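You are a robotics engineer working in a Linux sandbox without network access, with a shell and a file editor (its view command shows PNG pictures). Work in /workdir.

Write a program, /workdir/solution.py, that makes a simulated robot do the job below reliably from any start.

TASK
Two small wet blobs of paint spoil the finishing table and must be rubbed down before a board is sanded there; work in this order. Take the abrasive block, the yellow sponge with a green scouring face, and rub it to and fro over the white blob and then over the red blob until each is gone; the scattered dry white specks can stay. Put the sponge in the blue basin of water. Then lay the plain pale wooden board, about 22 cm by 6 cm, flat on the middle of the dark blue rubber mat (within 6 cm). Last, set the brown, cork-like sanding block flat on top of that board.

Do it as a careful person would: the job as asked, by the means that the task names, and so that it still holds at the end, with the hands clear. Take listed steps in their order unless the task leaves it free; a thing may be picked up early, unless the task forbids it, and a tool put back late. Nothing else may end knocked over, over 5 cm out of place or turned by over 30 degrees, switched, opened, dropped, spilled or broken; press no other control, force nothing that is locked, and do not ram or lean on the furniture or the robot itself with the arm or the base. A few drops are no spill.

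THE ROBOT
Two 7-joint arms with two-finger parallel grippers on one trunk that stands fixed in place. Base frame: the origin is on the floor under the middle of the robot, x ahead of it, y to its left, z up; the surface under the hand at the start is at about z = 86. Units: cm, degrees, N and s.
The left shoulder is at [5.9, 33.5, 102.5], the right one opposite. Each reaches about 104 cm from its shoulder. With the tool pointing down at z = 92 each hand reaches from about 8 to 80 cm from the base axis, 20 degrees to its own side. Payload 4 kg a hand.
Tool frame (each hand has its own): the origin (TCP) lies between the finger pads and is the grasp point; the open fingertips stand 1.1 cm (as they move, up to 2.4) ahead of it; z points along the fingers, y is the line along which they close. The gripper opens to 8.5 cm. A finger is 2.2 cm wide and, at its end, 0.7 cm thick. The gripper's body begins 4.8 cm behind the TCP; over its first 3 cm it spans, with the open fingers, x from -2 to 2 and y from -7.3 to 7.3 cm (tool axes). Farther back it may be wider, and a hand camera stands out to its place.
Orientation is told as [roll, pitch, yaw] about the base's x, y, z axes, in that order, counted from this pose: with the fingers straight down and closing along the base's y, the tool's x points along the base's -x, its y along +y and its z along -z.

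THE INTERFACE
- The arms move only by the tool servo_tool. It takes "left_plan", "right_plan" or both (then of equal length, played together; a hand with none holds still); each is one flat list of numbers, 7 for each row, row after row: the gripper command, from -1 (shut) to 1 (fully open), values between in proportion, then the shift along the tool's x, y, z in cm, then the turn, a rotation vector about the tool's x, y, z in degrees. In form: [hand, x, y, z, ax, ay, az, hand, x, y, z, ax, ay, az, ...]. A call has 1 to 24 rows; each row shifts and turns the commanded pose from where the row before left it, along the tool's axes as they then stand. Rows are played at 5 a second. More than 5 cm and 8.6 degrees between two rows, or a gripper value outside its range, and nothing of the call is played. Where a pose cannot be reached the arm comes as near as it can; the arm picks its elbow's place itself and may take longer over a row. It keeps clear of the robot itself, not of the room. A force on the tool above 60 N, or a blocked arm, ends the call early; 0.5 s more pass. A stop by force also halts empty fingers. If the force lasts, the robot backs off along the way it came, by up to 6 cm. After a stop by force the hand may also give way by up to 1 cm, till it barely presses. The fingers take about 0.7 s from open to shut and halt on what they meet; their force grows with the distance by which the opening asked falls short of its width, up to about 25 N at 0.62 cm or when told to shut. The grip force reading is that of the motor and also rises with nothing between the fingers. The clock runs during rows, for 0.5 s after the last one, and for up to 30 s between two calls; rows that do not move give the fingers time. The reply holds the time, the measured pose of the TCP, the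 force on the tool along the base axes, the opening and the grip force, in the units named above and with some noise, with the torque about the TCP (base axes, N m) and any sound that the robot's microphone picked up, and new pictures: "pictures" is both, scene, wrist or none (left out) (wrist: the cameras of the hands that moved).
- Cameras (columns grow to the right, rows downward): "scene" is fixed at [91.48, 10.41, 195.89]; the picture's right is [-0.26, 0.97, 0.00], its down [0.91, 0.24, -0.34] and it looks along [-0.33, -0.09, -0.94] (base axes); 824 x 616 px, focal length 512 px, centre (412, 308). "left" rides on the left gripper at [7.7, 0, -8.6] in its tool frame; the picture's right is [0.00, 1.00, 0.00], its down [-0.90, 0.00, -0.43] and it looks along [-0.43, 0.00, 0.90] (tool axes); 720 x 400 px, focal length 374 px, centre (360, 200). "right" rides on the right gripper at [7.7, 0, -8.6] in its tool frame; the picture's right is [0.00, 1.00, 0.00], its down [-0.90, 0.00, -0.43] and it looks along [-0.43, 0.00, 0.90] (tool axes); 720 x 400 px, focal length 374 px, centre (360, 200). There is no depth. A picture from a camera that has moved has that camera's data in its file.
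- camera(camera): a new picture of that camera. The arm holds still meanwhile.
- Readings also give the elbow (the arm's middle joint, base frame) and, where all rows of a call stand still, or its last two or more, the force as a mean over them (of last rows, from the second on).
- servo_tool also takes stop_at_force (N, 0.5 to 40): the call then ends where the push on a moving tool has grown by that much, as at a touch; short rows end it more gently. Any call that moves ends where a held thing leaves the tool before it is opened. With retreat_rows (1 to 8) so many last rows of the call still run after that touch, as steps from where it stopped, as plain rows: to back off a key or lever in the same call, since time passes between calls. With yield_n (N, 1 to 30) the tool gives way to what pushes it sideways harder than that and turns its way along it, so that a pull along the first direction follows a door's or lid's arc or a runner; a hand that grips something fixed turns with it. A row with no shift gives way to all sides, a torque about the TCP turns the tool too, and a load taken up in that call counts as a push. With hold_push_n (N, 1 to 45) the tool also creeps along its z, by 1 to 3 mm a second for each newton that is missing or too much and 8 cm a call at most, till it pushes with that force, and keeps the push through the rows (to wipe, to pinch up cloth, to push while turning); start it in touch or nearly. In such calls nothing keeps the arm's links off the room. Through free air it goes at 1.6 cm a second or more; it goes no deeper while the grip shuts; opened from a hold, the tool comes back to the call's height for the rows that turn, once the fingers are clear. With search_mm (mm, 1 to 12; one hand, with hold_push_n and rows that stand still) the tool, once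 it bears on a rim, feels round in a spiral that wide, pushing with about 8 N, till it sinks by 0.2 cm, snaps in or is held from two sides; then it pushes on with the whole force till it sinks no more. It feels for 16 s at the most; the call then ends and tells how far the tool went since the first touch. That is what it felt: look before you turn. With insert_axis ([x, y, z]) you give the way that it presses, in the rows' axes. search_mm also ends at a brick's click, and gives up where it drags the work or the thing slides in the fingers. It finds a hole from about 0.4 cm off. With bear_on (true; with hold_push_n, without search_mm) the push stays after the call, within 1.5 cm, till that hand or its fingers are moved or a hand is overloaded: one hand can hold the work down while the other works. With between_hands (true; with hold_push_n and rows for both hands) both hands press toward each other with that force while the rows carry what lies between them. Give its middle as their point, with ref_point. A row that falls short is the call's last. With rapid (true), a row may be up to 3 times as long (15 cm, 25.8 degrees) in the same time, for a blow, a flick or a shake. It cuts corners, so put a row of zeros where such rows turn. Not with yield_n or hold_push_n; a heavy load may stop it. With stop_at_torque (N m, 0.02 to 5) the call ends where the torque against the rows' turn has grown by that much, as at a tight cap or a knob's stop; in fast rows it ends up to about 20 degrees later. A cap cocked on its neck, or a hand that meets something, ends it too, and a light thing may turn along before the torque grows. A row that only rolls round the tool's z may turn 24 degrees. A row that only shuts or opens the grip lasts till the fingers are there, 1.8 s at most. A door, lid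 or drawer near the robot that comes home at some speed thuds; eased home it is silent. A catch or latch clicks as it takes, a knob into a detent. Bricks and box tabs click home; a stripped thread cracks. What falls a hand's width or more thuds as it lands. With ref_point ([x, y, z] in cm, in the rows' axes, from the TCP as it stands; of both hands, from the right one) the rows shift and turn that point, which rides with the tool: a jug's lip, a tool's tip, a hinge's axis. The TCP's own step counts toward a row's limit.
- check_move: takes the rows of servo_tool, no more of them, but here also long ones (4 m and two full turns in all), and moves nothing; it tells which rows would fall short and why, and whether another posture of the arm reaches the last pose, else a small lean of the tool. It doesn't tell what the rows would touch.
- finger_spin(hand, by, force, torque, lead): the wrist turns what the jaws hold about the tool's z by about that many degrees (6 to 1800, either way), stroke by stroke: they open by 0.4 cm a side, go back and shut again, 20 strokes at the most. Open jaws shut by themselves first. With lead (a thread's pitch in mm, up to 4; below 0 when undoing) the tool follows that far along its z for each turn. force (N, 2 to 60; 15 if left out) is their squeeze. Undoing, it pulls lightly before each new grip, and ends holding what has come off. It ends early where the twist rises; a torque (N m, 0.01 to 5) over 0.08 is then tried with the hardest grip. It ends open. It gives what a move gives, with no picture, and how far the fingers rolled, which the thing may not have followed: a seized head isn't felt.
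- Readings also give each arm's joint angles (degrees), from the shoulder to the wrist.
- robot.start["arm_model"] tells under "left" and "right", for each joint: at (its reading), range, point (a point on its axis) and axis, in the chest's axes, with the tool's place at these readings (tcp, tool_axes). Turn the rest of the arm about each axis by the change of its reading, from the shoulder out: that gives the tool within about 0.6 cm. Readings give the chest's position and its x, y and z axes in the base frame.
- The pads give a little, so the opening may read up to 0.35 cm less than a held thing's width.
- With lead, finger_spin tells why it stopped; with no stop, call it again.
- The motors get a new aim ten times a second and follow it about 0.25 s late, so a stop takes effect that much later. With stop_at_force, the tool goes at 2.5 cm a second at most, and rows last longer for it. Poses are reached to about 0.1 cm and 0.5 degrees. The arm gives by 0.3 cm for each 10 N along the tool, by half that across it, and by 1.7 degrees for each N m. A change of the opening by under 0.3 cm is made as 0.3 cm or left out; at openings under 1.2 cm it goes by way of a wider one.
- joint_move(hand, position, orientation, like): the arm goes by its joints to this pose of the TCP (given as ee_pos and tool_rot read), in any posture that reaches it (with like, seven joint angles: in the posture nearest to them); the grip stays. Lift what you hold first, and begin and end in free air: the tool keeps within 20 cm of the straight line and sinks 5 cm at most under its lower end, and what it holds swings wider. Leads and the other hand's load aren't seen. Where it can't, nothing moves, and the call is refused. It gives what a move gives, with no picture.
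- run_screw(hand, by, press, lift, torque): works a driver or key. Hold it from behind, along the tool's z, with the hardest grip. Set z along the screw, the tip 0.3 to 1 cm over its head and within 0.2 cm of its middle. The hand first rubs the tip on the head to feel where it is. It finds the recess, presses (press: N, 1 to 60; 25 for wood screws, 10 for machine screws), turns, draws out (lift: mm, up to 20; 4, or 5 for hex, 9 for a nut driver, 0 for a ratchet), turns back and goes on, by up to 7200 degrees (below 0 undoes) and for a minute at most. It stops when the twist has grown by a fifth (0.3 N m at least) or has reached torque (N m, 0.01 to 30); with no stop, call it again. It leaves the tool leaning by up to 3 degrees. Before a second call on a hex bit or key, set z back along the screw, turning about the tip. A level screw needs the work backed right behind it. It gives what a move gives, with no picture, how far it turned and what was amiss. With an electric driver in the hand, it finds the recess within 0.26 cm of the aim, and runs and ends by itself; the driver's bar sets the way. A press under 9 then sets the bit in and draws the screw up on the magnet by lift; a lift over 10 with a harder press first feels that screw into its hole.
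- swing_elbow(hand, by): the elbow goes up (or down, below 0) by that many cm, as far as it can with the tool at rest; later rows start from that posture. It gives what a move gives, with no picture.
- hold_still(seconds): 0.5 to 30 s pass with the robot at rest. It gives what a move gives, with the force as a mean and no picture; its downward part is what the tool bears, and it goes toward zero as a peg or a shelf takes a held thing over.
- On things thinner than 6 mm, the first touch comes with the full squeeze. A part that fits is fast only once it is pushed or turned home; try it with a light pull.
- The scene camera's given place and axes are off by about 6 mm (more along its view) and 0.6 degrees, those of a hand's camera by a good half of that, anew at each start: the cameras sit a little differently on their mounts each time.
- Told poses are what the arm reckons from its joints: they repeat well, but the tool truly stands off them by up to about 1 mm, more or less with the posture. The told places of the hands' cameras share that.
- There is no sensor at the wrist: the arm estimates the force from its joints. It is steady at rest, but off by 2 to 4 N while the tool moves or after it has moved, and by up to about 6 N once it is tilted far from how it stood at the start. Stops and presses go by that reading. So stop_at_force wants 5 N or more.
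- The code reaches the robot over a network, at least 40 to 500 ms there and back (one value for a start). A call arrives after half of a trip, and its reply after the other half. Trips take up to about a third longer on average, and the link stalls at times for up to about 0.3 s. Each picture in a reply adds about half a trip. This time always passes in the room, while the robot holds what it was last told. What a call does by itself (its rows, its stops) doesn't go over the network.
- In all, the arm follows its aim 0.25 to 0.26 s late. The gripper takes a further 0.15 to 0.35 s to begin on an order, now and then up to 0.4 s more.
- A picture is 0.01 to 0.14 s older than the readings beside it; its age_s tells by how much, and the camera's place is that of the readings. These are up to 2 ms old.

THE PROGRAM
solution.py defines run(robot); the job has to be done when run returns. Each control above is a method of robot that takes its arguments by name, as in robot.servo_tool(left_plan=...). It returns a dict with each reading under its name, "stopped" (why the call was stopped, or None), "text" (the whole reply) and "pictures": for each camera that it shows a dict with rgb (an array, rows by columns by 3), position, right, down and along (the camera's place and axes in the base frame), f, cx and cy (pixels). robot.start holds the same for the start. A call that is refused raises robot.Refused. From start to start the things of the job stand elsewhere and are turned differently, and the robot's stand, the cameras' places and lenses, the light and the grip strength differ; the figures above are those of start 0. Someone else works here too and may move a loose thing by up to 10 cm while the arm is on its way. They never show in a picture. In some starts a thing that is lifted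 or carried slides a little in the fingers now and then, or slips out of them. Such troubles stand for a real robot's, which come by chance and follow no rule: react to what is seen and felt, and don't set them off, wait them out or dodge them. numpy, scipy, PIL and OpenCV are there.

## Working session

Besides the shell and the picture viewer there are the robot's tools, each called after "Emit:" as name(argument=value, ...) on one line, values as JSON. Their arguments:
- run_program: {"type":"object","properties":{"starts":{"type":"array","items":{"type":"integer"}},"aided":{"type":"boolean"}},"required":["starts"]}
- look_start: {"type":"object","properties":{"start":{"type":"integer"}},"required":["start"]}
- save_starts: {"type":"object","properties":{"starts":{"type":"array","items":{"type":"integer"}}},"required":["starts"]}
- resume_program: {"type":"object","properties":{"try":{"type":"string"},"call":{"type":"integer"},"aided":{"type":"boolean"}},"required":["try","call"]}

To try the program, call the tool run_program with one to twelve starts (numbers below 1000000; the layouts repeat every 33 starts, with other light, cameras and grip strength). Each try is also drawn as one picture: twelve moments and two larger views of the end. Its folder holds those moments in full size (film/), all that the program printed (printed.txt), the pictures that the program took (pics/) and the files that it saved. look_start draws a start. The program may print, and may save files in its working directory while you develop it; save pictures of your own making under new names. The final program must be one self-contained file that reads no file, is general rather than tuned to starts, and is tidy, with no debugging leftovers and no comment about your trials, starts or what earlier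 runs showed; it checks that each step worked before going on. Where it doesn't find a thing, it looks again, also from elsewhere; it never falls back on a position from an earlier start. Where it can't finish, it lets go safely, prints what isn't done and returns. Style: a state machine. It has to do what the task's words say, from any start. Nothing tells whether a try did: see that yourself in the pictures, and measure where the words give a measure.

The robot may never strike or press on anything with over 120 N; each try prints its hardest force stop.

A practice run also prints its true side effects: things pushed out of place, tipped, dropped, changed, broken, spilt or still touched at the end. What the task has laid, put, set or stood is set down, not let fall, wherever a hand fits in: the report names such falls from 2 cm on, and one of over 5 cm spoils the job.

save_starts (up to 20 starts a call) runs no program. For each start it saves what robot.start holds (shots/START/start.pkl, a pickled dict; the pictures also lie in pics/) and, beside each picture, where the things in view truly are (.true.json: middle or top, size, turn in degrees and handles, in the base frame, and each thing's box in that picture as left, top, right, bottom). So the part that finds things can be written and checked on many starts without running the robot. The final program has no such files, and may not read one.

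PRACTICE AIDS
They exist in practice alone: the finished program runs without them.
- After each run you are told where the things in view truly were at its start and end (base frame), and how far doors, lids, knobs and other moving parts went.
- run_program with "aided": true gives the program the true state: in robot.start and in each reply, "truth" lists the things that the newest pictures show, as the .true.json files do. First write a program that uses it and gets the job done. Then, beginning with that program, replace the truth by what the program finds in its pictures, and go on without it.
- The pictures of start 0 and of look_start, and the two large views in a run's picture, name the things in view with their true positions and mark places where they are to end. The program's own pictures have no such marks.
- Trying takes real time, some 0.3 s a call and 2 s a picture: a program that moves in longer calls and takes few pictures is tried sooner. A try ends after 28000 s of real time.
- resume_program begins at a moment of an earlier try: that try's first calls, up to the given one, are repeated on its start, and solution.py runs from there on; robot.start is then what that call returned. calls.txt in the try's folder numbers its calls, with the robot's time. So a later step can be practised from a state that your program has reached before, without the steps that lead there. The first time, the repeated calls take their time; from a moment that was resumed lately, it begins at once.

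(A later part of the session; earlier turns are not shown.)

```bash
cd /workdir && cat src/p4_job.py
```

```text
# ---------------------------------------------------------------- the job

BLOB = Thing("blob", 5.5, 5.5, 0.3, 2.75)
TRACK = Thing("track", 21.0, 11.0, 0.0, 2.0)
BASIN_FLOOR = TABLE + 0.7
HOVER = 4.5
COSTLY = 4.4
TURNS = np.arange(-195.0, 196.0, 15.0)
CARRIES = (LOW_CARRY, HIGH_CARRY)
HEIGHT_COST = 0.12
SPONGE_TILTS = (0, 12, 24, 35)
TILTS = (0, 15, 30, 40, 48, 55)

# Ends of the strokes, along and across the sponge: a middle lane and one on either side.
STROKES = np.array([[1, 0], [-1, 0], [1, 0], [-1, 1], [1, 1], [-1, 0], [1, -1], [-1, -1], [0, 0]]) * [5.5, 1.5]

STEPS = {"white": "rub the white blob away", "red": "rub the red blob away",
         SPONGE: "put the sponge in the basin", BOARD: "lay the board on the mat",
         BLOCK: "set the sanding block on the board"}

Plan = namedtuple("Plan", "cost hand route joints")


def least_cost(plans):
    return min((plan.cost for plan in plans), default=np.inf)


def crossing_cost(heading, yaw):
    """The cost of laying a thing at an angle to a wanted direction."""
    return 12 * abs(np.sin(np.radians(heading - yaw))) ** 1.5


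def shifted(pose, offsets):
    """The pose moved level by offsets along and across its heading."""
    return [np.array([*xy, *pose[2:]]) for xy in spread(pose[[0, 1, 3]], np.asarray(offsets, float))]


def side_look(xy, z, heading, tilt, side, away=14.0):
    """The pose from which the camera sees a point beside the hand's load."""
    return pose_with([*xy[:2], z], [5.6 - 0.48 * away, (8.5 + 0.5 * away) * side, away], heading, tilt)


class Job:
    """The state machine: each state does one step, checks it and names the next state."""

    ATTEMPTS = 10

    def __init__(self, robot):
        self.body = Body(robot)
        self.places, self.blobs, self.specks = {}, {}, {}
        self.room = self.hand = self.taken_from = self.stopover = None
        self.block_costs = np.zeros(12)
        self.done, self.misses, self.shunned = set(), Counter(), []

    def run(self):
        state, visits = self.find_blobs, Counter()
        try:
            while state is not None and visits[state] < self.ATTEMPTS:
                print(f"{self.body.reading['t']:.0f} s: {state.__name__}")
                visits[state] += 1
                try:
                    state = state()
                except Trouble as trouble:
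                    print(f"  trouble: {trouble}")
                    state = self.recover(state, visits[state])
        finally:
            self.stand_clear()
            left = [text for step, text in STEPS.items() if step not in self.done]
            print("Not done: " + "; ".join(left) if left else "The job is done.")

    def recover(self, state, visits):
        """After a failed step: tries it again with the load, or else frees the hand and goes a step back."""
        body, hand = self.body, self.hand
        step_back = {self.rub_white: self.take_sponge, self.rub_red: self.take_sponge,
                     self.dunk_sponge: self.check_sponge, self.lay_board: self.check_board,
                     self.set_block: self.check_board, self.stop_over: self.check_board}
        try:
            if hand is not None and body.load[hand] is None:
                body.release(hand)
            elif hand is not None and state in step_back and visits % 2:
                body.glide(hand, self.lifted(LOW_CARRY), pace=1.5)
                return state
            elif hand is not None:
                self.put_back()
        except Trouble as trouble:
            print(f"  trouble: {trouble}")
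            if body.load[hand] is not None:
                return state if state in step_back else None
        return step_back.get(state, state)

    def stand_clear(self):
        for hand in HANDS:
            try:
                if self.body.load[hand] is not None:
                    self.put_back()
                self.body.park(hand)
            except Trouble as trouble:
                print(f"  trouble: {trouble}")

    # ---- finding things

    def base_under(self, thing, xy):
        """The height on which the thing would lie at xy."""
        base = TABLE
        for support in {BOARD: (MAT,), BLOCK: (MAT, BOARD), SPONGE: (MAT, BOARD)}.get(thing, ()):
            place = self.places.get(support)
            if place is not None and gap_to(support, place, np.asarray(xy[:2])) < 0:
                base = self.base_under(support, place) + support.height
        if thing is SPONGE and BASIN in self.places and distance(self.places[BASIN], xy) < BASIN.corner:
            base = BASIN_FLOOR
        return base

    def demand(self, thing):
        """The quality asked of a find: less after each time that the thing was looked for in vain."""
        return max(0.42, thing.sure - 0.11 * self.misses[thing])

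    def spot(self, camera, thing, near):
        """The thing's place in a picture: where it is expected if it fits there, else round about."""
        base = self.base_under(thing, near)
        place = find_in_place(camera, thing, near, base)
        if place is None and not (thing is BOARD and camera.is_close):
            place = find_thing(camera, thing, self.demand(thing), near, 14.0, base)
        return place

    def look_at(self, thing):
        """Follows a thing with the hand's camera, or else the scene camera; gives how far it has moved."""
        for name in (self.hand, "scene"):
            before, seen = self.places[thing], self.spot(self.body.picture(name), thing, self.places[thing])
            if seen is not None:
                self.places[thing] = seen
                return distance(seen, before)
        self.misses[thing] += 1
        if self.misses[thing] <= 2:
            raise Trouble(f"the {thing.name} is not to be seen where it was")
        return 0.0

    def glance(self, *things):
        """Follows things that have been moved, in a new scene picture."""
        camera = self.body.picture("scene")
        for thing in things:
            place = self.spot(camera, thing, self.places[thing]) if thing in self.places else None
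            if place is not None:
                self.places[thing] = place

    def survey(self, *needed):
        """Parks both arms and finds the things on the table; gives the scene picture."""
        for hand in HANDS:
            self.body.park(hand)
        camera = self.body.picture("scene")
        before, self.places = self.places, {}
        for thing in (MAT, BASIN, BOARD, BLOCK, SPONGE):
            if thing is SPONGE and SPONGE in self.done:
                continue
            near = find_thing(camera, thing, self.demand(thing))
            near = before.get(thing) if near is None else near
            place = None if near is None else self.spot(camera, thing, near)
            if place is not None:
                self.places[thing] = place
        self.room = Room(camera, [*self.places.items(), *((BLOB, [*xy, 0.0]) for xy in self.blobs.values())])
        for thing in needed:
            if thing not in self.places:
                finder = partial(find_thing, thing=thing, least=self.demand(thing))
                try:
                    self.places[thing] = self.search(thing.name, finder, before.get(thing))
                except Trouble:
                    self.misses[thing] += 1
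                    raise
        return camera

    def search(self, name, finder, last_seen=None):
        """Looks over the table with the hand cameras until the finder has something."""
        spots = list(lattice([42, 66, 88], [0, 30, -30]))
        for xy in spots if last_seen is None else [last_seen[:2], *spots]:
            result = finder(self.peek(xy, 38))
            if result is not None:
                self.body.park(self.hand)
                return result
        raise Trouble(f"the {name} is not to be seen")

    def peek(self, xy, away):
        """A hand camera's picture of a point on the table."""
        poses = [pose_with([*xy, TABLE], [7.7 - 0.38 * away, 0, 0.92 * away - 8.6], heading, tilt)
                 for heading in range(-90, 91, 30) for tilt in (20, 35, 50)]
        plans = []
        for hand in HANDS:
            routes = np.array([[self.body.arms[hand].overhead(pose), pose] for pose in poses])
            planner = self.planner(hand)
            plans += self.plans_from(hand, planner, routes, planner.clearance_cost(routes))
        look = self.enter(plans)
        self.body.feel_toward(self.hand, look)
        return self.body.picture(self.hand)

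    # ---- planning

    def room_now(self, rubbing=None):
        """The room with the things where they were last seen, and the blobs but the one being rubbed."""
        blobs = [(BLOB, [*xy, 0.0]) for colour, xy in self.blobs.items() if colour != rubbing]
        self.room.things = [*self.places.items(), *(blobs if rubbing else ())]
        return self.room

    def planner(self, hand, rubbing=None):
        other = HANDS[1 - HANDS.index(hand)]
        other_arm = self.body.arms[other]
        balls = np.concatenate([other_arm.post, other_arm.balls(self.body.joints(other)[None])[0]])
        return Planner(self.body.arms[hand], self.room_now(rubbing), self.body.joints(hand), balls)

    def plans_from(self, hand, planner, routes, cost, most=140):
        """The routes that an arm can follow, with a surcharge on approaches that have failed before."""
        for wrist, surcharge in self.shunned:
            cost = cost + surcharge * (np.linalg.norm(planner.arm.wrist(routes[:, 1]) - wrist, axis=1) < 7)
        total, joints = planner.rate_afresh(routes, cost, most)
        return [Plan(total[i], hand, routes[i], joints[i]) for i in np.flatnonzero(np.isfinite(total))]

    def pick_keys(self, hand, thing, place, heading, tilt):
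        """Key poses from overhead to the grip on a thing."""
        base = self.base_under(thing, place)
        look, grip = look_pose(thing, place, base, heading, tilt), grip_pose(thing, place, base, heading, tilt)
        return [self.body.arms[hand].overhead(look), look, raised(grip, HOVER), grip]

    def haul_plans(self, thing, place, target, base, heading_cost, most=140):
        """Ways to take a thing from a place to a target; `heading_cost` rates its direction there."""
        plans = []
        for hand in HANDS:
            routes, extra = [], []
            for heading, tilt in lattice([place[2], place[2] + 180], TILTS):
                keys = self.pick_keys(hand, thing, place, heading, tilt)
                for turn, carry in lattice(TURNS, CARRIES):
                    end = grip_pose(thing, target, base, heading + turn, tilt)
                    height = grip_pose(thing, target, TABLE + carry, heading, tilt)[2]
                    routes.append(keys + [raised(keys[-1], height - keys[-1][2]), raised(end, height - end[2]), end,
                                          look_pose(thing, target, base, heading + turn, tilt)])
                    extra.append((tilt / 55) ** 2 + HEIGHT_COST * carry + heading_cost(heading + turn))
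            routes, planner = np.array(routes), self.planner(hand)
            cost = planner.clearance_cost(routes, thing, 3, (thing, MAT, BOARD)) + extra
            plans += self.plans_from(hand, planner, routes, cost, most)
        return plans

    def best_stopover(self, thing, target, base, heading_cost):
        """A free place on the way where the grip can be changed: the cost, the place and the ways there."""
        start, best = self.places[thing], (np.inf, None, [])
        spots = lattice(np.arange(44.0, 77, 4), np.arange(-36.0, 37, 4))
        way = target[:2] - spots
        spots = at_height(spots, np.degrees(np.arctan2(way[:, 1], way[:, 0])))
        ground = lattice(np.linspace(-1, 1, 7) * (thing.length / 2 + 2), np.linspace(-6, 6, 5))
        risk = self.room_now().risk(at_height(at_height(spread(spots, ground), TABLE), 0.0), (thing,)).max(-1)
        spots = spots[(risk < 0.15) & (np.linalg.norm(spots[:, :2] - start[:2], axis=1) > 8)]
        middle = (start[:2] + target[:2]) / 2
        for _ in range(4):
            if not len(spots) or best[0] < 2 * COSTLY:
                break
            spot = spots[np.linalg.norm(spots[:, :2] - middle, axis=1).argmin()]
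            spots = spots[np.linalg.norm(spots[:, :2] - spot[:2], axis=1) > 11]
            there = self.haul_plans(thing, start, spot, TABLE, lambda heading, yaw=spot[2]: crossing_cost(heading, yaw))
            cost = least_cost(there) + least_cost(self.haul_plans(thing, spot, target, base, heading_cost))
            if cost < best[0]:
                best = cost, spot, there
        return best

    def wet_stops(self):
        """Where the sponge still has to go: (place, base, height at which it gets there)."""
        stops = [(self.blobs[colour], TABLE, LOW_CARRY) for colour in PAINTS if colour in self.blobs]
        return stops + [(self.places[BASIN], BASIN_FLOOR, HIGH_CARRY)]

    @staticmethod
    def sponge_keys(start, stops, heading):
        """Key poses that take the sponge from a pose down on each of the stops."""
        keys = [start]
        for xy, base, carry in stops:
            down = grip_pose(SPONGE, xy, base, heading, start[4])
            over = raised(down, TABLE + carry - base)
            keys += [raised(keys[-1], over[2] - keys[-1][2]), over, down]
        return keys[1:]

    def sponge_plans(self):
        plans, yaw = [], self.places[SPONGE][2]
        for hand in HANDS:
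            routes = []
            for heading, tilt in lattice([yaw, yaw + 180], SPONGE_TILTS):
                keys = self.pick_keys(hand, SPONGE, self.places[SPONGE], heading, tilt)
                routes += [keys + self.sponge_keys(keys[-1], self.wet_stops(), heading + turn) for turn in TURNS[1::2]]
            routes, planner = np.array(routes), self.planner(hand)
            cost = planner.clearance_cost(routes, ignore=(SPONGE,)) + 1.5 * routes[:, 0, 4] / 35
            plans += self.plans_from(hand, planner, routes, cost)
        return plans

    def choose_onward(self, routes, extra_cost, sequels=None, rubbing=None, ignore=()):
        """The index of the best route for the loaded hand; sequels have to be in reach after them."""
        planner, thing, routes = self.planner(self.hand, rubbing), self.body.load[self.hand], np.array(routes)
        cost = planner.clearance_cost(routes, thing, 1, (thing, *ignore)) + extra_cost
        total = planner.rate_onward(routes, cost)
        if sequels is not None:
            total = np.minimum(total + 5, planner.rate_onward(np.concatenate([routes, sequels], 1), cost))
        if not np.isfinite(total.min()):
            raise Trouble(f"no way on with the {thing.name}")
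        return int(total.argmin())

    # ---- taking and setting down

    def enter(self, plans):
        """Takes the best plan's hand to its first key pose, and gives its second."""
        refusal = Trouble("no arm reaches")
        for plan in sorted(plans, key=lambda plan: plan.cost)[:8]:
            self.hand = plan.hand
            self.body.park(HANDS[1 - HANDS.index(plan.hand)])
< truncated lines 307-364 >
...one:
            return grip
        if touch > expected + 0.9:
            raise Trouble("a finger met something above the table")
        return raised(grip, touch - expected - 0.1)

    def feel_beside(self, thing, grip, base):
        """Goes down beside a thick thing; gives the grip pose, a higher one if a finger meets something low."""
        touch = self.body.lower(self.hand, grip[2], 7)
        if touch is None:
            return grip
        met = touch - tip_depth(OPEN, grip[4])
        if met > base + thing.height - 0.7:
            raise Trouble(f"a finger met something as high as the {thing.name}")
        return raised(grip, max(0.0, met + 0.1 + tip_depth(held_width(thing), grip[4]) - grip[2]))

    def lifted(self, carry):
        """The present pose with the load's underside at least `carry` above the table."""
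        pose = self.body.pose[self.hand]
        height = grip_pose(self.body.load[self.hand], pose, TABLE + carry, *pose[3:])[2]
        return raised(pose, max(0.0, height - pose[2]))

    def set_down(self, rest, opening=OPEN):
        """Lowers the load until it bears, at the height `rest` or somewhat higher if it has slid, and lets go."""
        body, hand = self.body, self.hand
        thing = body.load[hand]
        touch = body.lower(hand, rest - (0.9 if thing is SPONGE else 1.6), 6)
        if touch is not None and touch > rest + 0.6:
            touch = body.lower(hand, rest - 0.1, 11) or rest
        if touch is None and thing is not SPONGE:
            raise Trouble(f"nothing bears the {thing.name}")
        if touch is not None and touch > rest + 2.6:
            raise Trouble(f"the {thing.name} met something on the way down")
        self.let_go(opening)

    def let_go(self, opening=OPEN):
        self.body.release(self.hand, opening)
        self.body.glide(self.hand, raised(self.body.pose[self.hand], HOVER), pace=1.2)

    def put_back(self):
        """Sets the load down where it was taken from, or where it is if there is no way back."""
        body, hand, place = self.body, self.hand, self.taken_from
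        thing = body.load[hand]
        routes, extra = self.carry_routes(thing, place, self.base_under(thing, place),
                                          lambda heading: crossing_cost(heading, place[2]))
        try:
            body.glide(hand, *routes[self.choose_onward(routes, extra)][1:3], pace=1.5)
        except Lost:
            raise
        except Trouble as trouble:
            print(f"  trouble: {trouble}")
        pose = body.pose[hand]
        body.lower(hand, grip_pose(thing, pose, TABLE, *pose[3:])[2] - 0.6, 7)
        self.let_go()

    # ---- rubbing

    def press_sponge(self, rub):
        """Presses the sponge on the table with the fingertips clear of it; gives the pose for that."""
        body, hand = self.body, self.hand
        body.glide(hand, raised(rub, 2.2), pace=2.0)
        free = body.upward_force(hand)
        for depth in (-0.15, 0.1, 0.3, 0.45):
            touch = body.lower(hand, rub[2] - depth, 16)
            if touch is not None and touch > rub[2] + 1.5:
                raise Trouble("the sponge met something above the table")
            if touch is not None or body.upward_force(hand) - free > 5:
                break
        return body.pose[hand]

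    def free_strokes(self, pose, colour):
        """The strokes about a pose, each shortened until sponge and hand keep clear of what lies about."""
        room, ends = self.room_now(colour), STROKES[:, None] * np.linspace(1, 0, 9)[:, None]
        poses = np.array(shifted(pose, ends.reshape(-1, 2)))
        risk = np.maximum(room.load_risk(poses, SPONGE, (SPONGE,), 4).max(-1),
                          room.hand_risk(poses, SPONGE_SQUEEZE, (SPONGE,)).max(-1)).reshape(ends.shape[:2])
        clear = risk < np.maximum(0.16, risk[:, -1:] + 0.01)
        return ends[np.arange(len(ends)), clear.argmax(1)]

    def rub(self, colour):
        """Rubs over a blob, looks, and rubs again while any of it is left."""
        body, hand, middle, paint = self.body, self.hand, self.blobs[colour], PAINTS[colour]
        self.glance(BLOCK, BOARD, MAT, BASIN)
        now, routes, sequels, extra = body.pose[hand], [], [], []
        for turn in TURNS:
            down = grip_pose(SPONGE, middle, TABLE, now[3] + turn, now[4])
            strokes = self.free_strokes(down, colour)
            for carry, side in lattice(CARRIES, [-1, 1]):
                over = raised(down, carry)
                routes.append([now, self.lifted(carry), over, down, *shifted(down, strokes[[3, 4, 6, 7]]), down, over,
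                               side_look(middle, TABLE, *down[3:], side)])
                sequels.append(self.sponge_keys(routes[-1][-1], self.wet_stops()[1:], down[3]))
                extra.append(HEIGHT_COST * carry + 4 * (1 - np.abs(strokes).sum() / np.abs(STROKES).sum()))
        route = routes[self.choose_onward(routes, extra, np.array(sequels), colour)]
        over, down, look = route[2], route[3], route[-1]
        body.glide(hand, *route[1:3], pace=2.0)
        offset = np.zeros(2)
        for round_number in range(5):
            shift = np.array([*offset, 0, 0, 0])
            body.glide(hand, over + shift, pace=2.0)
            pressed = self.press_sponge(down + shift)
            body.glide(hand, *shifted(pressed, np.tile(self.free_strokes(pressed, colour), (2, 1))), pace=1.6)
            body.glide(hand, over + shift, pace=1.5)
            body.glide(hand, look, pace=2.0)
            left = self.wet_paint(colour, down[3])
            if round_number and not len(left):
                break
            offset = np.median(left, axis=0) - middle if len(left) else np.zeros(2)
            offset *= min(1.0, 3.5 / max(np.hypot(*offset), 1e-6))
        if len(left) > 30:
            raise Trouble(f"some {colour} paint is still there")
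        del self.blobs[colour]
        self.done.add(colour)

    def wet_paint(self, colour, heading):
        """The points in the sponge's track that show the paint, other than dry specks and things."""
        middle = self.blobs[colour]
        points = paint_left(self.body.picture(self.hand), PAINTS[colour], middle)
        if points is None:
            raise Trouble(f"the place of the {colour} blob is hidden")
        keep = gap_to(TRACK, [*middle, heading], points) < 0
        keep &= np.linalg.norm(points[:, None] - self.specks[colour][::5], axis=-1).min(1, initial=np.inf) > 0.9
        for thing, place in self.places.items():
            if thing is not SPONGE:
                keep &= gap_to(thing, place, points) > 2 + thing.height
        return points[keep]

    # ---- states

    def find_blobs(self):
        """Finds the blobs, measures them from close by and sets the scene camera right by them."""
        scene = self.survey()
        rough = {colour: find_blob(scene, paint) for colour, paint in PAINTS.items()}
        seen = [xy for xy in rough.values() if xy is not None]
        camera, offsets = self.peek(np.mean(seen, axis=0), 30) if seen else None, []
        for colour, paint in PAINTS.items():
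            near, found = rough[colour], None
            if near is not None:
                found = blob_and_specks(camera, paint, near) or blob_and_specks(self.peek(near, 26), paint, near)
            if found is None:
                found = self.search(f"{colour} blob", partial(blob_and_specks, paint=paint))
            else:
                offsets.append(found[0] - near)
            self.blobs[colour], self.specks[colour] = found
        if offsets:
            self.body.scene_offset[:2] += np.mean(offsets, axis=0)
        return self.take_sponge

    def take_sponge(self):
        self.survey(SPONGE, BASIN)
        self.take(SPONGE, self.sponge_plans())
        if "white" in self.blobs:
            return self.rub_white
        return self.rub_red if "red" in self.blobs else self.dunk_sponge

    def rub_white(self):
        self.rub("white")
        return self.rub_red

    def rub_red(self):
        self.rub("red")
        return self.dunk_sponge

    def dunk_sponge(self):
        body, hand = self.body, self.hand
        self.glance(BASIN)
        for _ in range(3):
            now = body.pose[hand]
            routes = [[now, *self.sponge_keys(now, self.wet_stops(), now[3] + turn)] for turn in TURNS]
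            route = routes[self.choose_onward(routes, np.abs(TURNS) / 200)]
            body.glide(hand, route[1], pace=2.0)
            body.glide(hand, route[2], pace=2.0)
            if self.look_at(BASIN) < 2.0:
                break
        down = grip_pose(SPONGE, self.places[BASIN], BASIN_FLOOR, *route[2][3:])
        body.glide(hand, raised(down, route[2][2] - down[2]), pace=1.5)
        self.set_down(down[2], 7.6)
        body.glide(hand, raised(down, route[2][2] - down[2]), pace=1.2)
        body.release(hand)
        return self.check_sponge

    def check_sponge(self):
        scene = self.survey(BASIN)
        basin = self.places[BASIN]
        if not sponge_in_basin(scene, basin) and not sponge_in_basin(self.peek(basin[:2], 34), basin):
            return self.take_sponge
        self.places.pop(SPONGE, None)
        self.done.add(SPONGE)
        return self.take_board

    def board_is_on_mat(self):
        return distance(self.places[BOARD], self.places[MAT]) < 4.8

    def block_is_on_board(self, inset):
        return gap_to(BOARD, self.places[BOARD], self.places[BLOCK][:2]) < -inset

    def board_cost(self, heading):
        """How awkward it is to bring the block to a board that lies in this direction."""
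        return self.block_costs[round(heading / 15) % 12]

    def block_cost(self, heading):
        return crossing_cost(heading, self.places[BOARD][2])

    def take_board(self):
        self.survey(BOARD, MAT, BLOCK)
        middle, base = self.places[MAT], TABLE + MAT.height
        if self.block_is_on_board(-1.0):
            self.take_for(BLOCK, middle, base + BOARD.height, lambda heading: 0.0, in_the_way=True)
            return self.stop_over
        self.block_costs[:] = 6.0
        for plan in self.haul_plans(BLOCK, self.places[BLOCK], middle, base + BOARD.height, lambda heading: 0.0, 250):
            sector = round(plan.route[-1, 3] / 15) % 12
            self.block_costs[sector] = min(self.block_costs[sector], plan.cost)
        return self.lay_board if self.take_for(BOARD, middle, base, self.board_cost) else self.stop_over

    def carry_routes(self, thing, xy, base, heading_cost):
        """Routes that take the load down on a point, and what each costs beyond the motion."""
        now, routes, extra = self.body.pose[self.hand], [], []
        for turn, carry in lattice(TURNS, CARRIES):
            end = grip_pose(thing, xy, base, now[3] + turn, now[4])
            routes.append([now, self.lifted(carry), raised(end, TABLE + carry - base), end])
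            extra.append(HEIGHT_COST * carry + heading_cost(end[3]))
        return routes, np.array(extra)

    def lay(self, thing, end, base):
        """Sets the load down in the pose `end` and draws back from it."""
        self.set_down(end[2])
        self.places[thing] = end[[0, 1, 3]]
        self.body.glide(self.hand, look_pose(thing, self.places[thing], base, *end[3:]))

    def stop_over(self):
        body, hand, thing = self.body, self.hand, self.body.load[self.hand]
        routes, extra = self.carry_routes(thing, self.stopover, TABLE,
                                          lambda heading: crossing_cost(heading, self.stopover[2]))
        route = routes[self.choose_onward(routes, extra)]
        body.glide(hand, route[1], pace=1.5)
        body.glide(hand, route[2], pace=2.0)
        self.lay(thing, route[3], TABLE)
        return self.check_board

    def lay_board(self):
        body, hand, base = self.body, self.hand, TABLE + MAT.height
        self.glance(MAT, BLOCK, BASIN)
        for _ in range(3):
            middle = self.places[MAT][:2]
            inward = body.arms[hand].shoulder[:2] - middle
            routes, extra = self.carry_routes(BOARD, middle, base, self.board_cost)
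            nearer, _ = self.carry_routes(BOARD, middle + 2.5 * inward / np.hypot(*inward), base, self.board_cost)
            route = (routes + nearer)[self.choose_onward(routes + nearer, np.append(extra, extra + 1.5), ignore=(MAT,))]
            body.glide(hand, route[1], pace=1.5)
            body.glide(hand, route[2], pace=2.0)
            self.glance(MAT)
            if distance(self.places[MAT], middle) < 2.0:
                break
        self.lay(BOARD, route[3], base)
        self.done.add(BOARD)
        return self.check_board

    def check_board(self):
        self.survey(BOARD, MAT)
        if BOARD in self.done and self.board_is_on_mat():
            return self.take_block
        self.done.discard(BOARD)
        return self.take_board

    def take_block(self):
        self.survey(BLOCK, BOARD, MAT)
        if not self.board_is_on_mat():
            return self.check_board
        board = self.places[BOARD]
        direct = self.take_for(BLOCK, board, self.base_under(BLOCK, board), self.block_cost)
        return self.set_block if direct else self.stop_over

    def set_block(self):
        body, hand = self.body, self.hand
        self.glance(BOARD, MAT)
        for _ in range(3):
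            if not self.board_is_on_mat():
                self.put_back()
                return self.check_board
            now, board, routes, extra = body.pose[hand], self.places[BOARD], [], []
            top, aligned = self.base_under(BLOCK, board), now[3] + wrap(board[2] - now[3], 15)
            inward = np.sign(axes(board[2])[0] @ (body.arms[hand].shoulder[:2] - board[:2]))
            for turn, carry, side, short in lattice(TURNS, CARRIES, [-1, 1], [0, 2.5]):
                end = grip_pose(BLOCK, spread(board, np.array([[short * inward, 0]]))[0], top, aligned + turn, now[4])
                look = side_look(board, top, *end[3:], side, 17.5)
                look = raised(look, max(0.0, self.lifted(carry)[2] - look[2]))
                routes.append([now, self.lifted(carry), look, raised(end, 2.5), end])
                extra.append(HEIGHT_COST * carry + 0.6 * short + self.block_cost(end[3]))
            route = routes[self.choose_onward(routes, extra, ignore=(MAT, BOARD))]
            body.glide(hand, route[1], pace=1.5)
            body.glide(hand, route[2], pace=2.0)
            if self.look_at(BOARD) < 2.5:
                break
        seen = self.places[BOARD]
        end = route[4] + [*seen[:2] - board[:2], 0, wrap(seen[2] - board[2], 180), 0]
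        body.glide(hand, raised(end, 2.5), pace=1.5)
        self.lay(BLOCK, end, top)
        return self.check_block

    def check_block(self):
        self.survey(BLOCK, BOARD, MAT)
        if not (self.board_is_on_mat() and self.block_is_on_board(1.5)):
            return self.check_board
        self.done.add(BLOCK)
        return None


def run(robot):
    Job(robot).run()
```

```bash
cd /workdir && cat src/p2_plan.py src/p3_body.py
```

```text
# ---------------------------------------------------------------- planning

OPEN = 8.5
SPONGE_SQUEEZE = 3.6
HAND_LENGTH = 31.0
TALLEST = 28.0
SAFE_HEIGHT = TABLE + TALLEST + 4
LOW_CARRY, HIGH_CARRY = 4.3, 10.3
TRUNK_BALLS = np.array([[0, 0, z, 4.0] for z in range(80, 171, 8)])


def hand_balls(opening):
    """Balls (x, y, z, radius) in the tool frame that roughly fill the hand and its camera."""
    tip, knuckle = opening / 2 + 0.55, 0.3 * opening + 3.0
    return np.array([[0, tip, -0.5, 1.1], [0, -tip, -0.5, 1.1], [0, knuckle, -5.5, 1.9], [0, -knuckle, -5.5, 1.9],
                     [0, 0, -10, 4.0], [0, 0, -17, 4.7], [0, 0, -24, 4.7], [0, 0, -HAND_LENGTH, 6.0],
                     [7.7, 2.5, -10, 2.5], [7.7, -2.5, -10, 2.5]])


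def tool_axes(poses):
    """The tool's axes, as columns, for one or many poses."""
    poses = np.asarray(poses, float)
    (ahead, left), tilt = axes(poses[..., 3]), np.radians(poses[..., 4])
    c, s = np.cos(tilt), np.sin(tilt)
    return np.stack([at_height(ahead * c[..., None], s), at_height(-left, 0.0),
                     at_height(ahead * s[..., None], -c)], -1)


def pose_with(point, at, heading, tilt):
    """The pose in which a base-frame point lies at `at` in the tool frame."""
    pose = np.array([*point, heading, tilt], float)
    pose[:3] -= tool_axes(pose) @ at
    return pose


def raised(pose, by):
    return pose + [0, 0, by, 0, 0]


def tip_reach(opening):
    return float(np.interp(opening, [0, 3.7, 4.6, 6.4, OPEN], [2.4, 2.25, 2.15, 1.7, 1.1]))


def tip_depth(opening, tilt):
    """How far the fingertips stand below the TCP."""
    return tip_reach(opening) * np.cos(np.radians(tilt)) + 1.15 * np.sin(np.radians(tilt))


def held_width(thing):
    return SPONGE_SQUEEZE if thing is SPONGE else thing.width


def grip_pose(thing, xy, base, heading, tilt):
    """The pose that grips a thing whose middle is at xy and whose underside is at `base`."""
    opening = held_width(thing)
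    tips_above = {BOARD: 0.25, BLOCK: 0.5, SPONGE: 0.9}[thing]
    behind = (tip_reach(opening) - 1.2) * np.sin(np.radians(tilt))
    xy = np.asarray(xy[:2]) - behind * axes(heading)[0]
    return np.array([*xy, base + tips_above + tip_depth(opening, tilt), heading, tilt])


def look_pose(thing, xy, base, heading, tilt):
    """The pose from which the empty hand's camera looks squarely at a thing."""
    return pose_with([*xy[:2], base + thing.height], [-2.5, 0, 14.5], heading, tilt)


class Arm:
    """An arm's kinematics, for many postures at once."""

    def __init__(self, start, hand):
        model = start["arm_model"][hand]
        chest, origin = np.array(start["chest axes"]).T, np.array(start["chest position"])
        self.at, self.limits = np.radians(model["at"]), np.radians(model["range"]).T
        self.points = np.array(model["point"]) @ chest.T + origin
        self.spins = np.array(model["axis"]) @ chest.T
        self.spins /= np.linalg.norm(self.spins, axis=1, keepdims=True)
        self.cross = np.array([np.cross(np.eye(3), spin) for spin in self.spins])
        self.tcp, self.tool = chest @ model["tcp"] + origin, chest @ np.array(model["tool_axes"]).T
        self.shoulder = self.points[1]
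        self.post = np.array([[*self.points[0, :2], self.shoulder[2] - drop, 6.0] for drop in (0, 9, 18)])

    def forward(self, joints):
        """TCP, tool axes, and the point and axis of each joint."""
        turn, shift = np.tile(np.eye(3), (len(joints), 1, 1)), np.zeros((len(joints), 3))
        points, spins = np.empty((2, len(joints), 7, 3))
        for i, cross in enumerate(self.cross):
            points[:, i], spins[:, i] = turn @ self.points[i] + shift, turn @ self.spins[i]
            angle = (joints[:, i] - self.at[i])[:, None, None]
            turn = turn @ (np.eye(3) + np.sin(angle) * cross + (1 - np.cos(angle)) * (cross @ cross))
            shift = points[:, i] - turn @ self.points[i]
        return turn @ self.tcp + shift, turn @ self.tool, points, spins

    def step(self, joints, poses, free=1.0, damping=1.0):
        """The least joint motion toward the poses, as the servo makes it, and the error before it."""
        tcp, tool, points, spins = self.forward(joints)
        twist = Rotation.from_matrix(tool_axes(poses) @ tool.transpose(0, 2, 1)).as_rotvec()
        error = np.concatenate([poses[:, :3] - tcp, 30 * twist], 1)
        rates = np.concatenate([np.cross(spins, tcp[:, None] - points), 30 * spins], 2) * np.reshape(free, (-1, 1))
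        square_rates = rates.transpose(0, 2, 1) @ rates + damping * np.eye(6)
        change = (rates @ np.linalg.solve(square_rates, error[..., None]))[..., 0]
        change /= np.maximum(1, np.abs(change).max(1, keepdims=True) / 0.5)
        return joints + change, np.linalg.norm(error, axis=1)

    def postures(self, poses):
        """Elbow-up postures for each pose: several elbow swings, with the wrist either way."""
        swings = np.radians([-60, -30, 0, 30, 60])
        poses = np.repeat(poses, len(swings), axis=0)
        out = self.wrist(poses) - self.shoulder
        joints = np.tile(np.radians([0, 30, 0, 90, 0, 55, 0]), (len(poses), 1))
        joints[:, 0] = np.arctan2(out[:, 1], out[:, 0]) * np.sign(self.spins[0, 2])
        joints[:, 2] = np.resize(swings, len(poses))
        for i in range(24):
            joints, _ = self.step(joints, poses, [1, 1, i > 19, 1, 1, 1, 1], 20.0 if i < 12 else 1.0)
        flipped = joints * [1, 1, 1, 1, 1, -1, 1] + np.radians([0, 0, 0, 0, 180, 0, 180])
        return wrap(np.stack([joints, flipped], 1), 2 * np.pi).reshape(-1, 2 * len(swings), 7)

    def wrist(self, poses):
        return poses[..., :3] - HAND_LENGTH * tool_axes(poses)[..., 2]

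    def drawn_in(self, pose, reach=68.0):
        """A free-air pose, moved toward the shoulder until the arm reaches it with ease."""
        out = self.wrist(pose) - self.shoulder
        level = np.hypot(*out[:2])
        excess = max(0.0, level - np.sqrt(max(reach ** 2 - out[2] ** 2, 0.0)))
        return pose - np.array([*out[:2] * excess / level, 0, 0, 0])

    def overhead(self, pose):
        """The pose at a safe height from which a lower one is entered."""
        return self.drawn_in(raised(pose, max(0.0, SAFE_HEIGHT - pose[2])))

    def balls(self, joints):
        """Balls that fill the arm from the upper arm to the palm."""
        tcp, _, points, _ = self.forward(joints)
        shoulder, elbow, wrist = points[:, 1], points[:, 3], points[:, 5]
        centres = [(shoulder + elbow) / 2, elbow, (elbow + wrist) / 2, wrist,
                   0.35 * tcp + 0.65 * wrist, 0.75 * tcp + 0.25 * wrist]
        return at_height(np.stack(centres, 1), np.array([5.5, 6.5, 5.0, 6.5, 5.0, 7.0]))


class Room:
    """What the arm has to keep clear of: the known things, and all else that is not bare table.

    Slender clutter counts as low, and so does a small patch of one even colour, which shows no sides.
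    Other bulky clutter, and what is out of view, may be tall.
    """

    def __init__(self, camera, things):
        self.things, self.eye = things, camera.position
        self.view = view = camera.top_view((-30, 140, -110, 110), TABLE, 0.5)
        unknown = np.ones(view.seen.shape, np.uint8)
        for thing, place in things:
            corners = self.on_table(box_corners(thing, place, TABLE, 1.5))
            pixels = np.round((corners - view.origin) / view.cell)[:, ::-1].astype(np.int32)
            cv2.fillConvexPoly(unknown, cv2.convexHull(pixels), 0)
        clutter = cv2.morphologyEx(unknown * ~(view.brown() & view.seen), cv2.MORPH_OPEN, view.disc(1.0))
        self.clutter = view.smooth(cv2.dilate(clutter, view.disc(1.5)), 1.5)
        self.to_tall = cv2.distanceTransform(1 - self.tall_parts(unknown), cv2.DIST_L2, 5) * view.cell

    def tall_parts(self, unknown):
        view = self.view
        rough = view.smooth(np.abs(view.light - view.smooth(view.light, 0.7)), 1.0) > 0.075
        light, red, blue = cv2.split(view.smooth(view.colours() - TABLE_COLOUR, 0.6))
        off_hue = (np.abs(red + blue) > 0.06) | (red + 0.3 * light < -0.13)
        odd = unknown * (rough | off_hue | ~view.brown() | ~view.seen) * (view.xy[..., 0] > 22)
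        bulky = cv2.morphologyEx(cv2.morphologyEx(odd, cv2.MORPH_CLOSE, view.disc(0.5)), cv2.MORPH_OPEN, view.disc(5.0))
        count, labels = cv2.connectedComponents(cv2.erode(bulky, view.disc(3.0)))
        for label in range(1, count):
            patch = labels == label
            if patch.sum() * view.cell ** 2 < 240 and view.seen[patch].all() and (red + blue)[patch].std() < 0.04:
                bulky[cv2.dilate(patch.astype(np.uint8), view.disc(4.0)) > 0] = 0
        return bulky

    def on_table(self, points):
        """Where the scene camera sees the table behind these points."""
        stretch = (self.eye[2] - TABLE) / np.maximum(self.eye[2] - points[..., 2:], 1)
        return self.eye[:2] + (points[..., :2] - self.eye[:2]) * stretch

    def risk(self, balls, ignore=()):
        """How likely each ball is to meet something."""
        view, foot, radius = self.view, balls[..., :2], balls[..., 3]
        height = balls[..., 2] - radius - TABLE
        risk = view.sample(self.clutter, self.on_table(balls[..., :3])) * ramp(height, 24, 0) ** 3
        behind = self.on_table(at_height(foot, TABLE + height))
        gap = np.maximum(view.sample(self.to_tall, foot), view.sample(self.to_tall, behind)) - radius
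        risk = risk + 3 * ramp(np.maximum(gap, height - TALLEST), 3.0, -3.0) ** 2
        for thing, place in self.things:
            if thing not in ignore:
                gap = gap_to(thing, place, foot)
                gap = (np.abs(gap + 0.3) - 0.3 if thing is BASIN else gap) - radius
                risk = risk + 2 * ramp(np.maximum(gap, 1.5 * (height - thing.height)), 2.0, -1.5) ** 2
        return risk

    def hand_risk(self, poses, opening, ignore):
        balls = hand_balls(opening)
        centres = poses[..., None, :3] + balls[:, :3] @ np.swapaxes(tool_axes(poses), -1, -2)
        return self.risk(at_height(centres, balls[:, 3]), ignore)

    def load_risk(self, poses, load, ignore, count=2):
        rim = spread(poses[..., [0, 1, 3]], outline(load, count)[0])
        under = poses[..., 2:3] - grip_pose(load, (0, 0), 0.0, 0.0, 0.0)[2]
        return self.risk(at_height(at_height(rim, under + 0.7), 0.7), ignore)


def waypoints(routes):
    """Poses closely spaced along routes of key poses; the first axis runs along the way."""
    way = [routes[:, 0]]
    for leg in range(routes.shape[1] - 1):
        change = routes[:, leg + 1] - routes[:, leg]
        count = max(np.linalg.norm(change[:, :3], axis=1).max() / 5, np.abs(change[:, 3:]).max() / 12, 1)
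        way += [routes[:, leg] + share * change for share in np.linspace(0, 1, int(np.ceil(count)) + 1)[1:]]
    return np.array(way)


def ball_gaps(balls, others):
    apart = np.linalg.norm(balls[..., None, :3] - others[..., None, :, :3], axis=-1)
    return (apart - balls[..., None, 3] - others[..., None, :, 3]).min((-1, -2))


class Planner:
    """Rates an arm's routes by playing them through on its model."""

    def __init__(self, arm, room, joints, other_arm):
        self.arm, self.room, self.joints = arm, room, joints
        self.fixed = np.concatenate([TRUNK_BALLS, other_arm])

    def clearance_cost(self, routes, load=None, loaded_from=0, ignore=()):
        """How close the hand, and its load from a key pose on, come to the things about."""
        opening = SPONGE_SQUEEZE if load is SPONGE else OPEN
        cost = self.room.hand_risk(waypoints(routes), opening, ignore).max(0).sum(-1)
        if load is not None:
            cost += self.room.load_risk(waypoints(routes[:, loaded_from:]), load, ignore).max(0).sum(-1)
        return cost

    def posture_cost(self, joints):
        arm = self.arm
        margin = np.degrees(np.minimum(joints - arm.limits[0], arm.limits[1] - joints))
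        margin[:, 3] = np.minimum(margin[:, 3] + 8, np.degrees(joints[:, 3]) - 12)
        balls = arm.balls(joints)
        gap = np.minimum(ball_gaps(balls, self.fixed), ball_gaps(balls[:, 3:], arm.post))
        elbow = balls[:, 1, 2] - TABLE
        cost = 3 * ramp(margin, 24, 4) ** 2 @ np.ones(7) + 4 * ramp(gap, 9, 1) ** 2 + 2 * ramp(elbow, 34, 14) ** 2
        cost += self.room.risk(balls[:, :3]).sum(-1)
        return np.where((margin.min(1) < 3) | (gap < 1) | (elbow < 14), np.inf, cost)

    def motion_cost(self, routes, joints):
        """The cost of the postures on each route, beginning with the given ones."""
        cost = np.full(len(routes), np.inf)
        alive, worst, effort = np.arange(len(routes)), np.zeros(len(routes)), np.zeros(len(routes))
        for index, poses in enumerate(waypoints(routes)):
            before = joints
            for _ in range(3):
                joints, error = self.arm.step(joints, poses[alive])
            swing = np.degrees(np.abs(joints - before))
            effort += swing.sum(1) / 900
            now = self.posture_cost(joints) + 3 * ramp(swing.max(1), 14, 35) ** 2
            worst = np.maximum(worst, now) if index else np.where(now < np.inf, now / 2, 10.0)
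            keep = np.isfinite(worst) & (error < 0.6)
            alive, joints, worst, effort = alive[keep], joints[keep], worst[keep], effort[keep]
            if not len(alive):
                break
        cost[alive] = worst + effort
        return cost

    def rate_onward(self, routes, cost):
        """The total cost of routes that begin at the present pose."""
        return cost + self.motion_cost(routes, np.tile(self.joints, (len(routes), 1)))

    def rate_afresh(self, routes, cost, most=140):
        """The total cost of routes whose first posture is free, and the best such posture for each."""
        stretch = np.linalg.norm(self.arm.wrist(waypoints(routes)) - self.arm.shoulder, axis=-1)
        promise = cost + 3 * ramp(stretch.max(0), 69, 73) ** 2 + 3 * ramp(stretch.min(0), 36, 26) ** 2
        promise[(stretch.max(0) > 72.8) | (stretch.min(0) < 26)] = np.inf
        chosen = np.argsort(promise)[:min(most, np.isfinite(promise).sum())]
        total, first = np.full(len(routes), np.inf), np.zeros((len(routes), 7))
        if len(chosen):
            entries, which = np.unique(routes[chosen, 0], axis=0, return_inverse=True)
            postures = self.arm.postures(entries)[which.ravel()]
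            joints = postures.reshape(-1, 7)
            costs = self.motion_cost(np.repeat(routes[chosen], postures.shape[1], axis=0), joints)
            costs += np.degrees(np.abs(joints - self.joints)).sum(1) / 900
            costs[~np.isfinite(self.posture_cost(joints))] = np.inf
            costs = costs.reshape(len(chosen), -1)
            total[chosen] = cost[chosen] + costs.min(1)
            first[chosen] = postures[np.arange(len(chosen)), costs.argmin(1)]
        return total, first


# ---------------------------------------------------------------- moving

class Lost(Trouble):
    """The held thing has left the hand."""


class Blocked(Trouble):
    """The arm has met something."""


class Body:
    """The robot's calls, with the commanded pose and the load of each hand."""

    def __init__(self, robot):
        self.robot, self.reading = robot, dict(robot.start)
        self.arms = {hand: Arm(robot.start, hand) for hand in HANDS}
        self.opening, self.load = dict.fromkeys(HANDS, OPEN), dict.fromkeys(HANDS)
        self.pose, self.aim = {}, {}
        self.scene_offset, self.table_view = np.zeros(3), None
        self.tones = {name: Camera(picture).guess_tone() for name, picture in robot.start["pictures"].items()}
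        for hand in HANDS:
            self.take_bearings(hand)

    def call(self, control, **arguments):
        try:
            reply = getattr(self.robot, control)(**arguments)
        except self.robot.Refused as refusal:
            raise Trouble(f"{control} was refused: {refusal}") from refusal
        self.reading.update(reply)
        return reply

    def joints(self, hand):
        return np.radians(self.reading[f"{hand}_joint angles"])

    def measured(self, hand):
        turn = Rotation.from_euler("xyz", self.reading[f"{hand}_tool_rot"], degrees=True).as_matrix()
        return np.array(self.reading[f"{hand}_ee_pos"], float), turn * [-1, 1, -1]

    def take_bearings(self, hand):
        """Takes the measured pose for the commanded one."""
        position, tool = self.aim[hand] = self.measured(hand)
        heading, tilt = np.degrees(np.arctan2([tool[0, 1], tool[2, 0]], [-tool[1, 1], -tool[2, 2]]))
        self.pose[hand] = np.array([*position, heading, tilt])

    def aim_at(self, hand, pose):
        self.pose[hand] = np.array(pose, float)
        self.aim[hand] = self.pose[hand][:3], tool_axes(pose)

    def check_arrival(self, hand):
        (position, tool), (aim, aim_tool) = self.measured(hand), self.aim[hand]
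        turn = np.degrees(Rotation.from_matrix(tool.T @ aim_tool).magnitude())
        if np.linalg.norm(position - aim) > 1.3 or turn > 4:
            self.take_bearings(hand)
            raise Trouble(f"the {hand} hand fell short of its pose")

    def holds(self, hand, thing):
        opening, force = self.reading[f"{hand}_opening"], self.reading[f"{hand}_grip_force"]
        if thing is SPONGE:
            return force > 2.5 and opening < SPONGE_SQUEEZE + 1
        return force > 5 and abs(opening - thing.width) < 0.7

    def check_load(self, hand):
        thing = self.load[hand]
        if thing is not None and not self.holds(hand, thing):
            self.load[hand] = None
            raise Lost(f"the {thing.name} has left the hand")

    def play(self, hand, poses, **options):
        """One servo call through the poses; gives the reason if it was stopped."""
        rows = []
        for pose in poses:
            position, tool = self.aim[hand]
            turn = Rotation.from_matrix(tool.T @ tool_axes(pose)).as_rotvec(degrees=True)
            rows += [2 * self.opening[hand] / OPEN - 1, *tool.T @ (pose[:3] - position), *turn]
            self.aim_at(hand, pose)
        try:
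            return self.call("servo_tool", **{f"{hand}_plan": [float(v) for v in rows]}, **options)["stopped"]
        except Trouble:
            self.take_bearings(hand)
            raise

    def steps_to(self, hand, keys, pace):
        poses = [self.pose[hand]]
        for key in keys:
            start, change = poses[-1], key - poses[-1]
            count = max(np.linalg.norm(change[:3]) / pace, np.hypot(*change[3:]) / min(2.4 * pace, 7), 1)
            poses += [start + share * change for share in np.linspace(0, 1, int(np.ceil(count)) + 1)[1:]]
        return poses[1:]

    def glide(self, hand, *keys, pace=3.0, **options):
        """Moves through key poses at `pace` cm a row."""
        poses = self.steps_to(hand, keys, pace)
        for first in range(0, len(poses), 24):
            stopped = self.play(hand, poses[first:first + 24], **options)
            if stopped:
                self.take_bearings(hand)
            self.check_load(hand)
            if stopped:
                raise Blocked(stopped)
            self.check_arrival(hand)

    def feel_toward(self, hand, pose):
        """Moves to a pose slowly enough to stop at a light touch."""
        self.glide(hand, pose, pace=1.0, stop_at_force=15)

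    def lower(self, hand, z, force):
        """Goes slowly down to z or to a touch; gives the height of the touch, or None."""
        poses = self.steps_to(hand, [raised(self.pose[hand], z - self.pose[hand][2])], 0.35)
        for first in range(0, len(poses), 24):
            stopped = self.play(hand, poses[first:first + 24], stop_at_force=force)
            if stopped:
                self.aim_at(hand, raised(self.pose[hand], self.measured(hand)[0][2] - self.pose[hand][2]))
            self.check_load(hand)
            if stopped:
                return self.pose[hand][2]
        return None

    def jump(self, hand, pose, joints):
        """Goes by the joints to a high pose, in the given posture."""
        orientation = Rotation.from_matrix(tool_axes(pose) * [-1, 1, -1]).as_euler("xyz", degrees=True)
        reply = self.call("joint_move", hand=hand, position=pose[:3].tolist(),
                          orientation=orientation.tolist(), like=np.degrees(joints).tolist())
        if reply["stopped"]:
            self.take_bearings(hand)
            raise Trouble(reply["stopped"])
        self.aim_at(hand, pose)
        self.check_arrival(hand)

    def set_opening(self, hand, opening):
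        self.opening[hand] = opening
        self.play(hand, [self.pose[hand]] * 2)

    def release(self, hand, opening=OPEN):
        self.load[hand] = None
        self.set_opening(hand, opening)

    def upward_force(self, hand):
        reply = self.call("hold_still", seconds=0.6)
        return reply.get(f"{hand}_mean force", reply[f"{hand}_wrist_force"])[2]

    def rise(self, hand):
        """Goes straight up out of what is about, then to a safe height."""
        pose = self.pose[hand]
        if pose[2] < SAFE_HEIGHT - 1:
            clear = raised(pose, np.clip(TABLE + 14 - pose[2], 0, 12))
            self.glide(hand, self.arms[hand].drawn_in(clear, 71.5), self.arms[hand].overhead(pose))

    def park(self, hand):
        """Takes the hand up and aside, out of the scene camera's and the other arm's way."""
        arm = self.arms[hand]
        pose = np.array([arm.shoulder[0] + 26, arm.shoulder[1] * 1.35, TABLE + 36, 0, 0])
        if np.linalg.norm(self.pose[hand][:3] - pose[:3]) > 2:
            self.rise(hand)
            postures = arm.postures(pose[None])[0]
            self.jump(hand, pose, postures[np.abs(postures[:, [2, 4, 6]]).sum(1).argmin()])
        if self.opening[hand] < OPEN and self.load[hand] is None:
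            self.release(hand)

    def picture(self, name):
        """A new picture of the scene camera or of a hand's camera."""
        camera = Camera(self.call("camera", camera=name)["pictures"][name])
        if name == "scene":
            camera.position = camera.position + self.scene_offset
        for hand in HANDS:
            for part in self.parts(hand, name == "scene") if name in (hand, "scene") else ():
                camera.hide(part)
        camera.tone = self.tones.get(name, camera.tone)
        view = camera.balance(self.table_view)
        self.tones[name] = camera.tone
        if self.table_view is None:
            self.table_view = view
        return camera

    def parts(self, hand, whole_arm):
        """Point sets whose hulls cover the fingers and the load, and the arm if asked for."""
        position, tool = self.measured(hand)
        half = self.reading[f"{hand}_opening"] / 2
        finger = np.concatenate([lattice([-1.5, 1.5], [half - 0.5, half + 1.3], [tip_reach(2 * half) + 0.4]),
                                 lattice([-2.4, 2.4], [half - 0.5, 8.0], [-3.0, -5.0])])
        parts = [position + (finger * [1, side, 1]) @ tool.T for side in (-1, 1)]
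        thing, pose = self.load[hand], self.pose[hand]
        if thing is not None:
            held_at = grip_pose(thing, (0, 0), 0.0, pose[3], pose[4])
            parts.append(box_corners(thing, [*pose[:2] - held_at[:2], pose[3]], pose[2] - held_at[2], 0.6))
        if whole_arm:
            points = self.arms[hand].forward(self.joints(hand)[None])[2][0]
            chain = [points[1], points[3], points[5], position - 9 * tool[:, 2],
                     position + tool @ [5.5, 0, -10]]
            ball = np.concatenate([np.eye(3), -np.eye(3), lattice(*[[-0.58, 0.58]] * 3)]) * 6.0
            parts += [np.concatenate([a + ball, b + ball]) for a, b in zip(chain, chain[1:])]
        return parts
```

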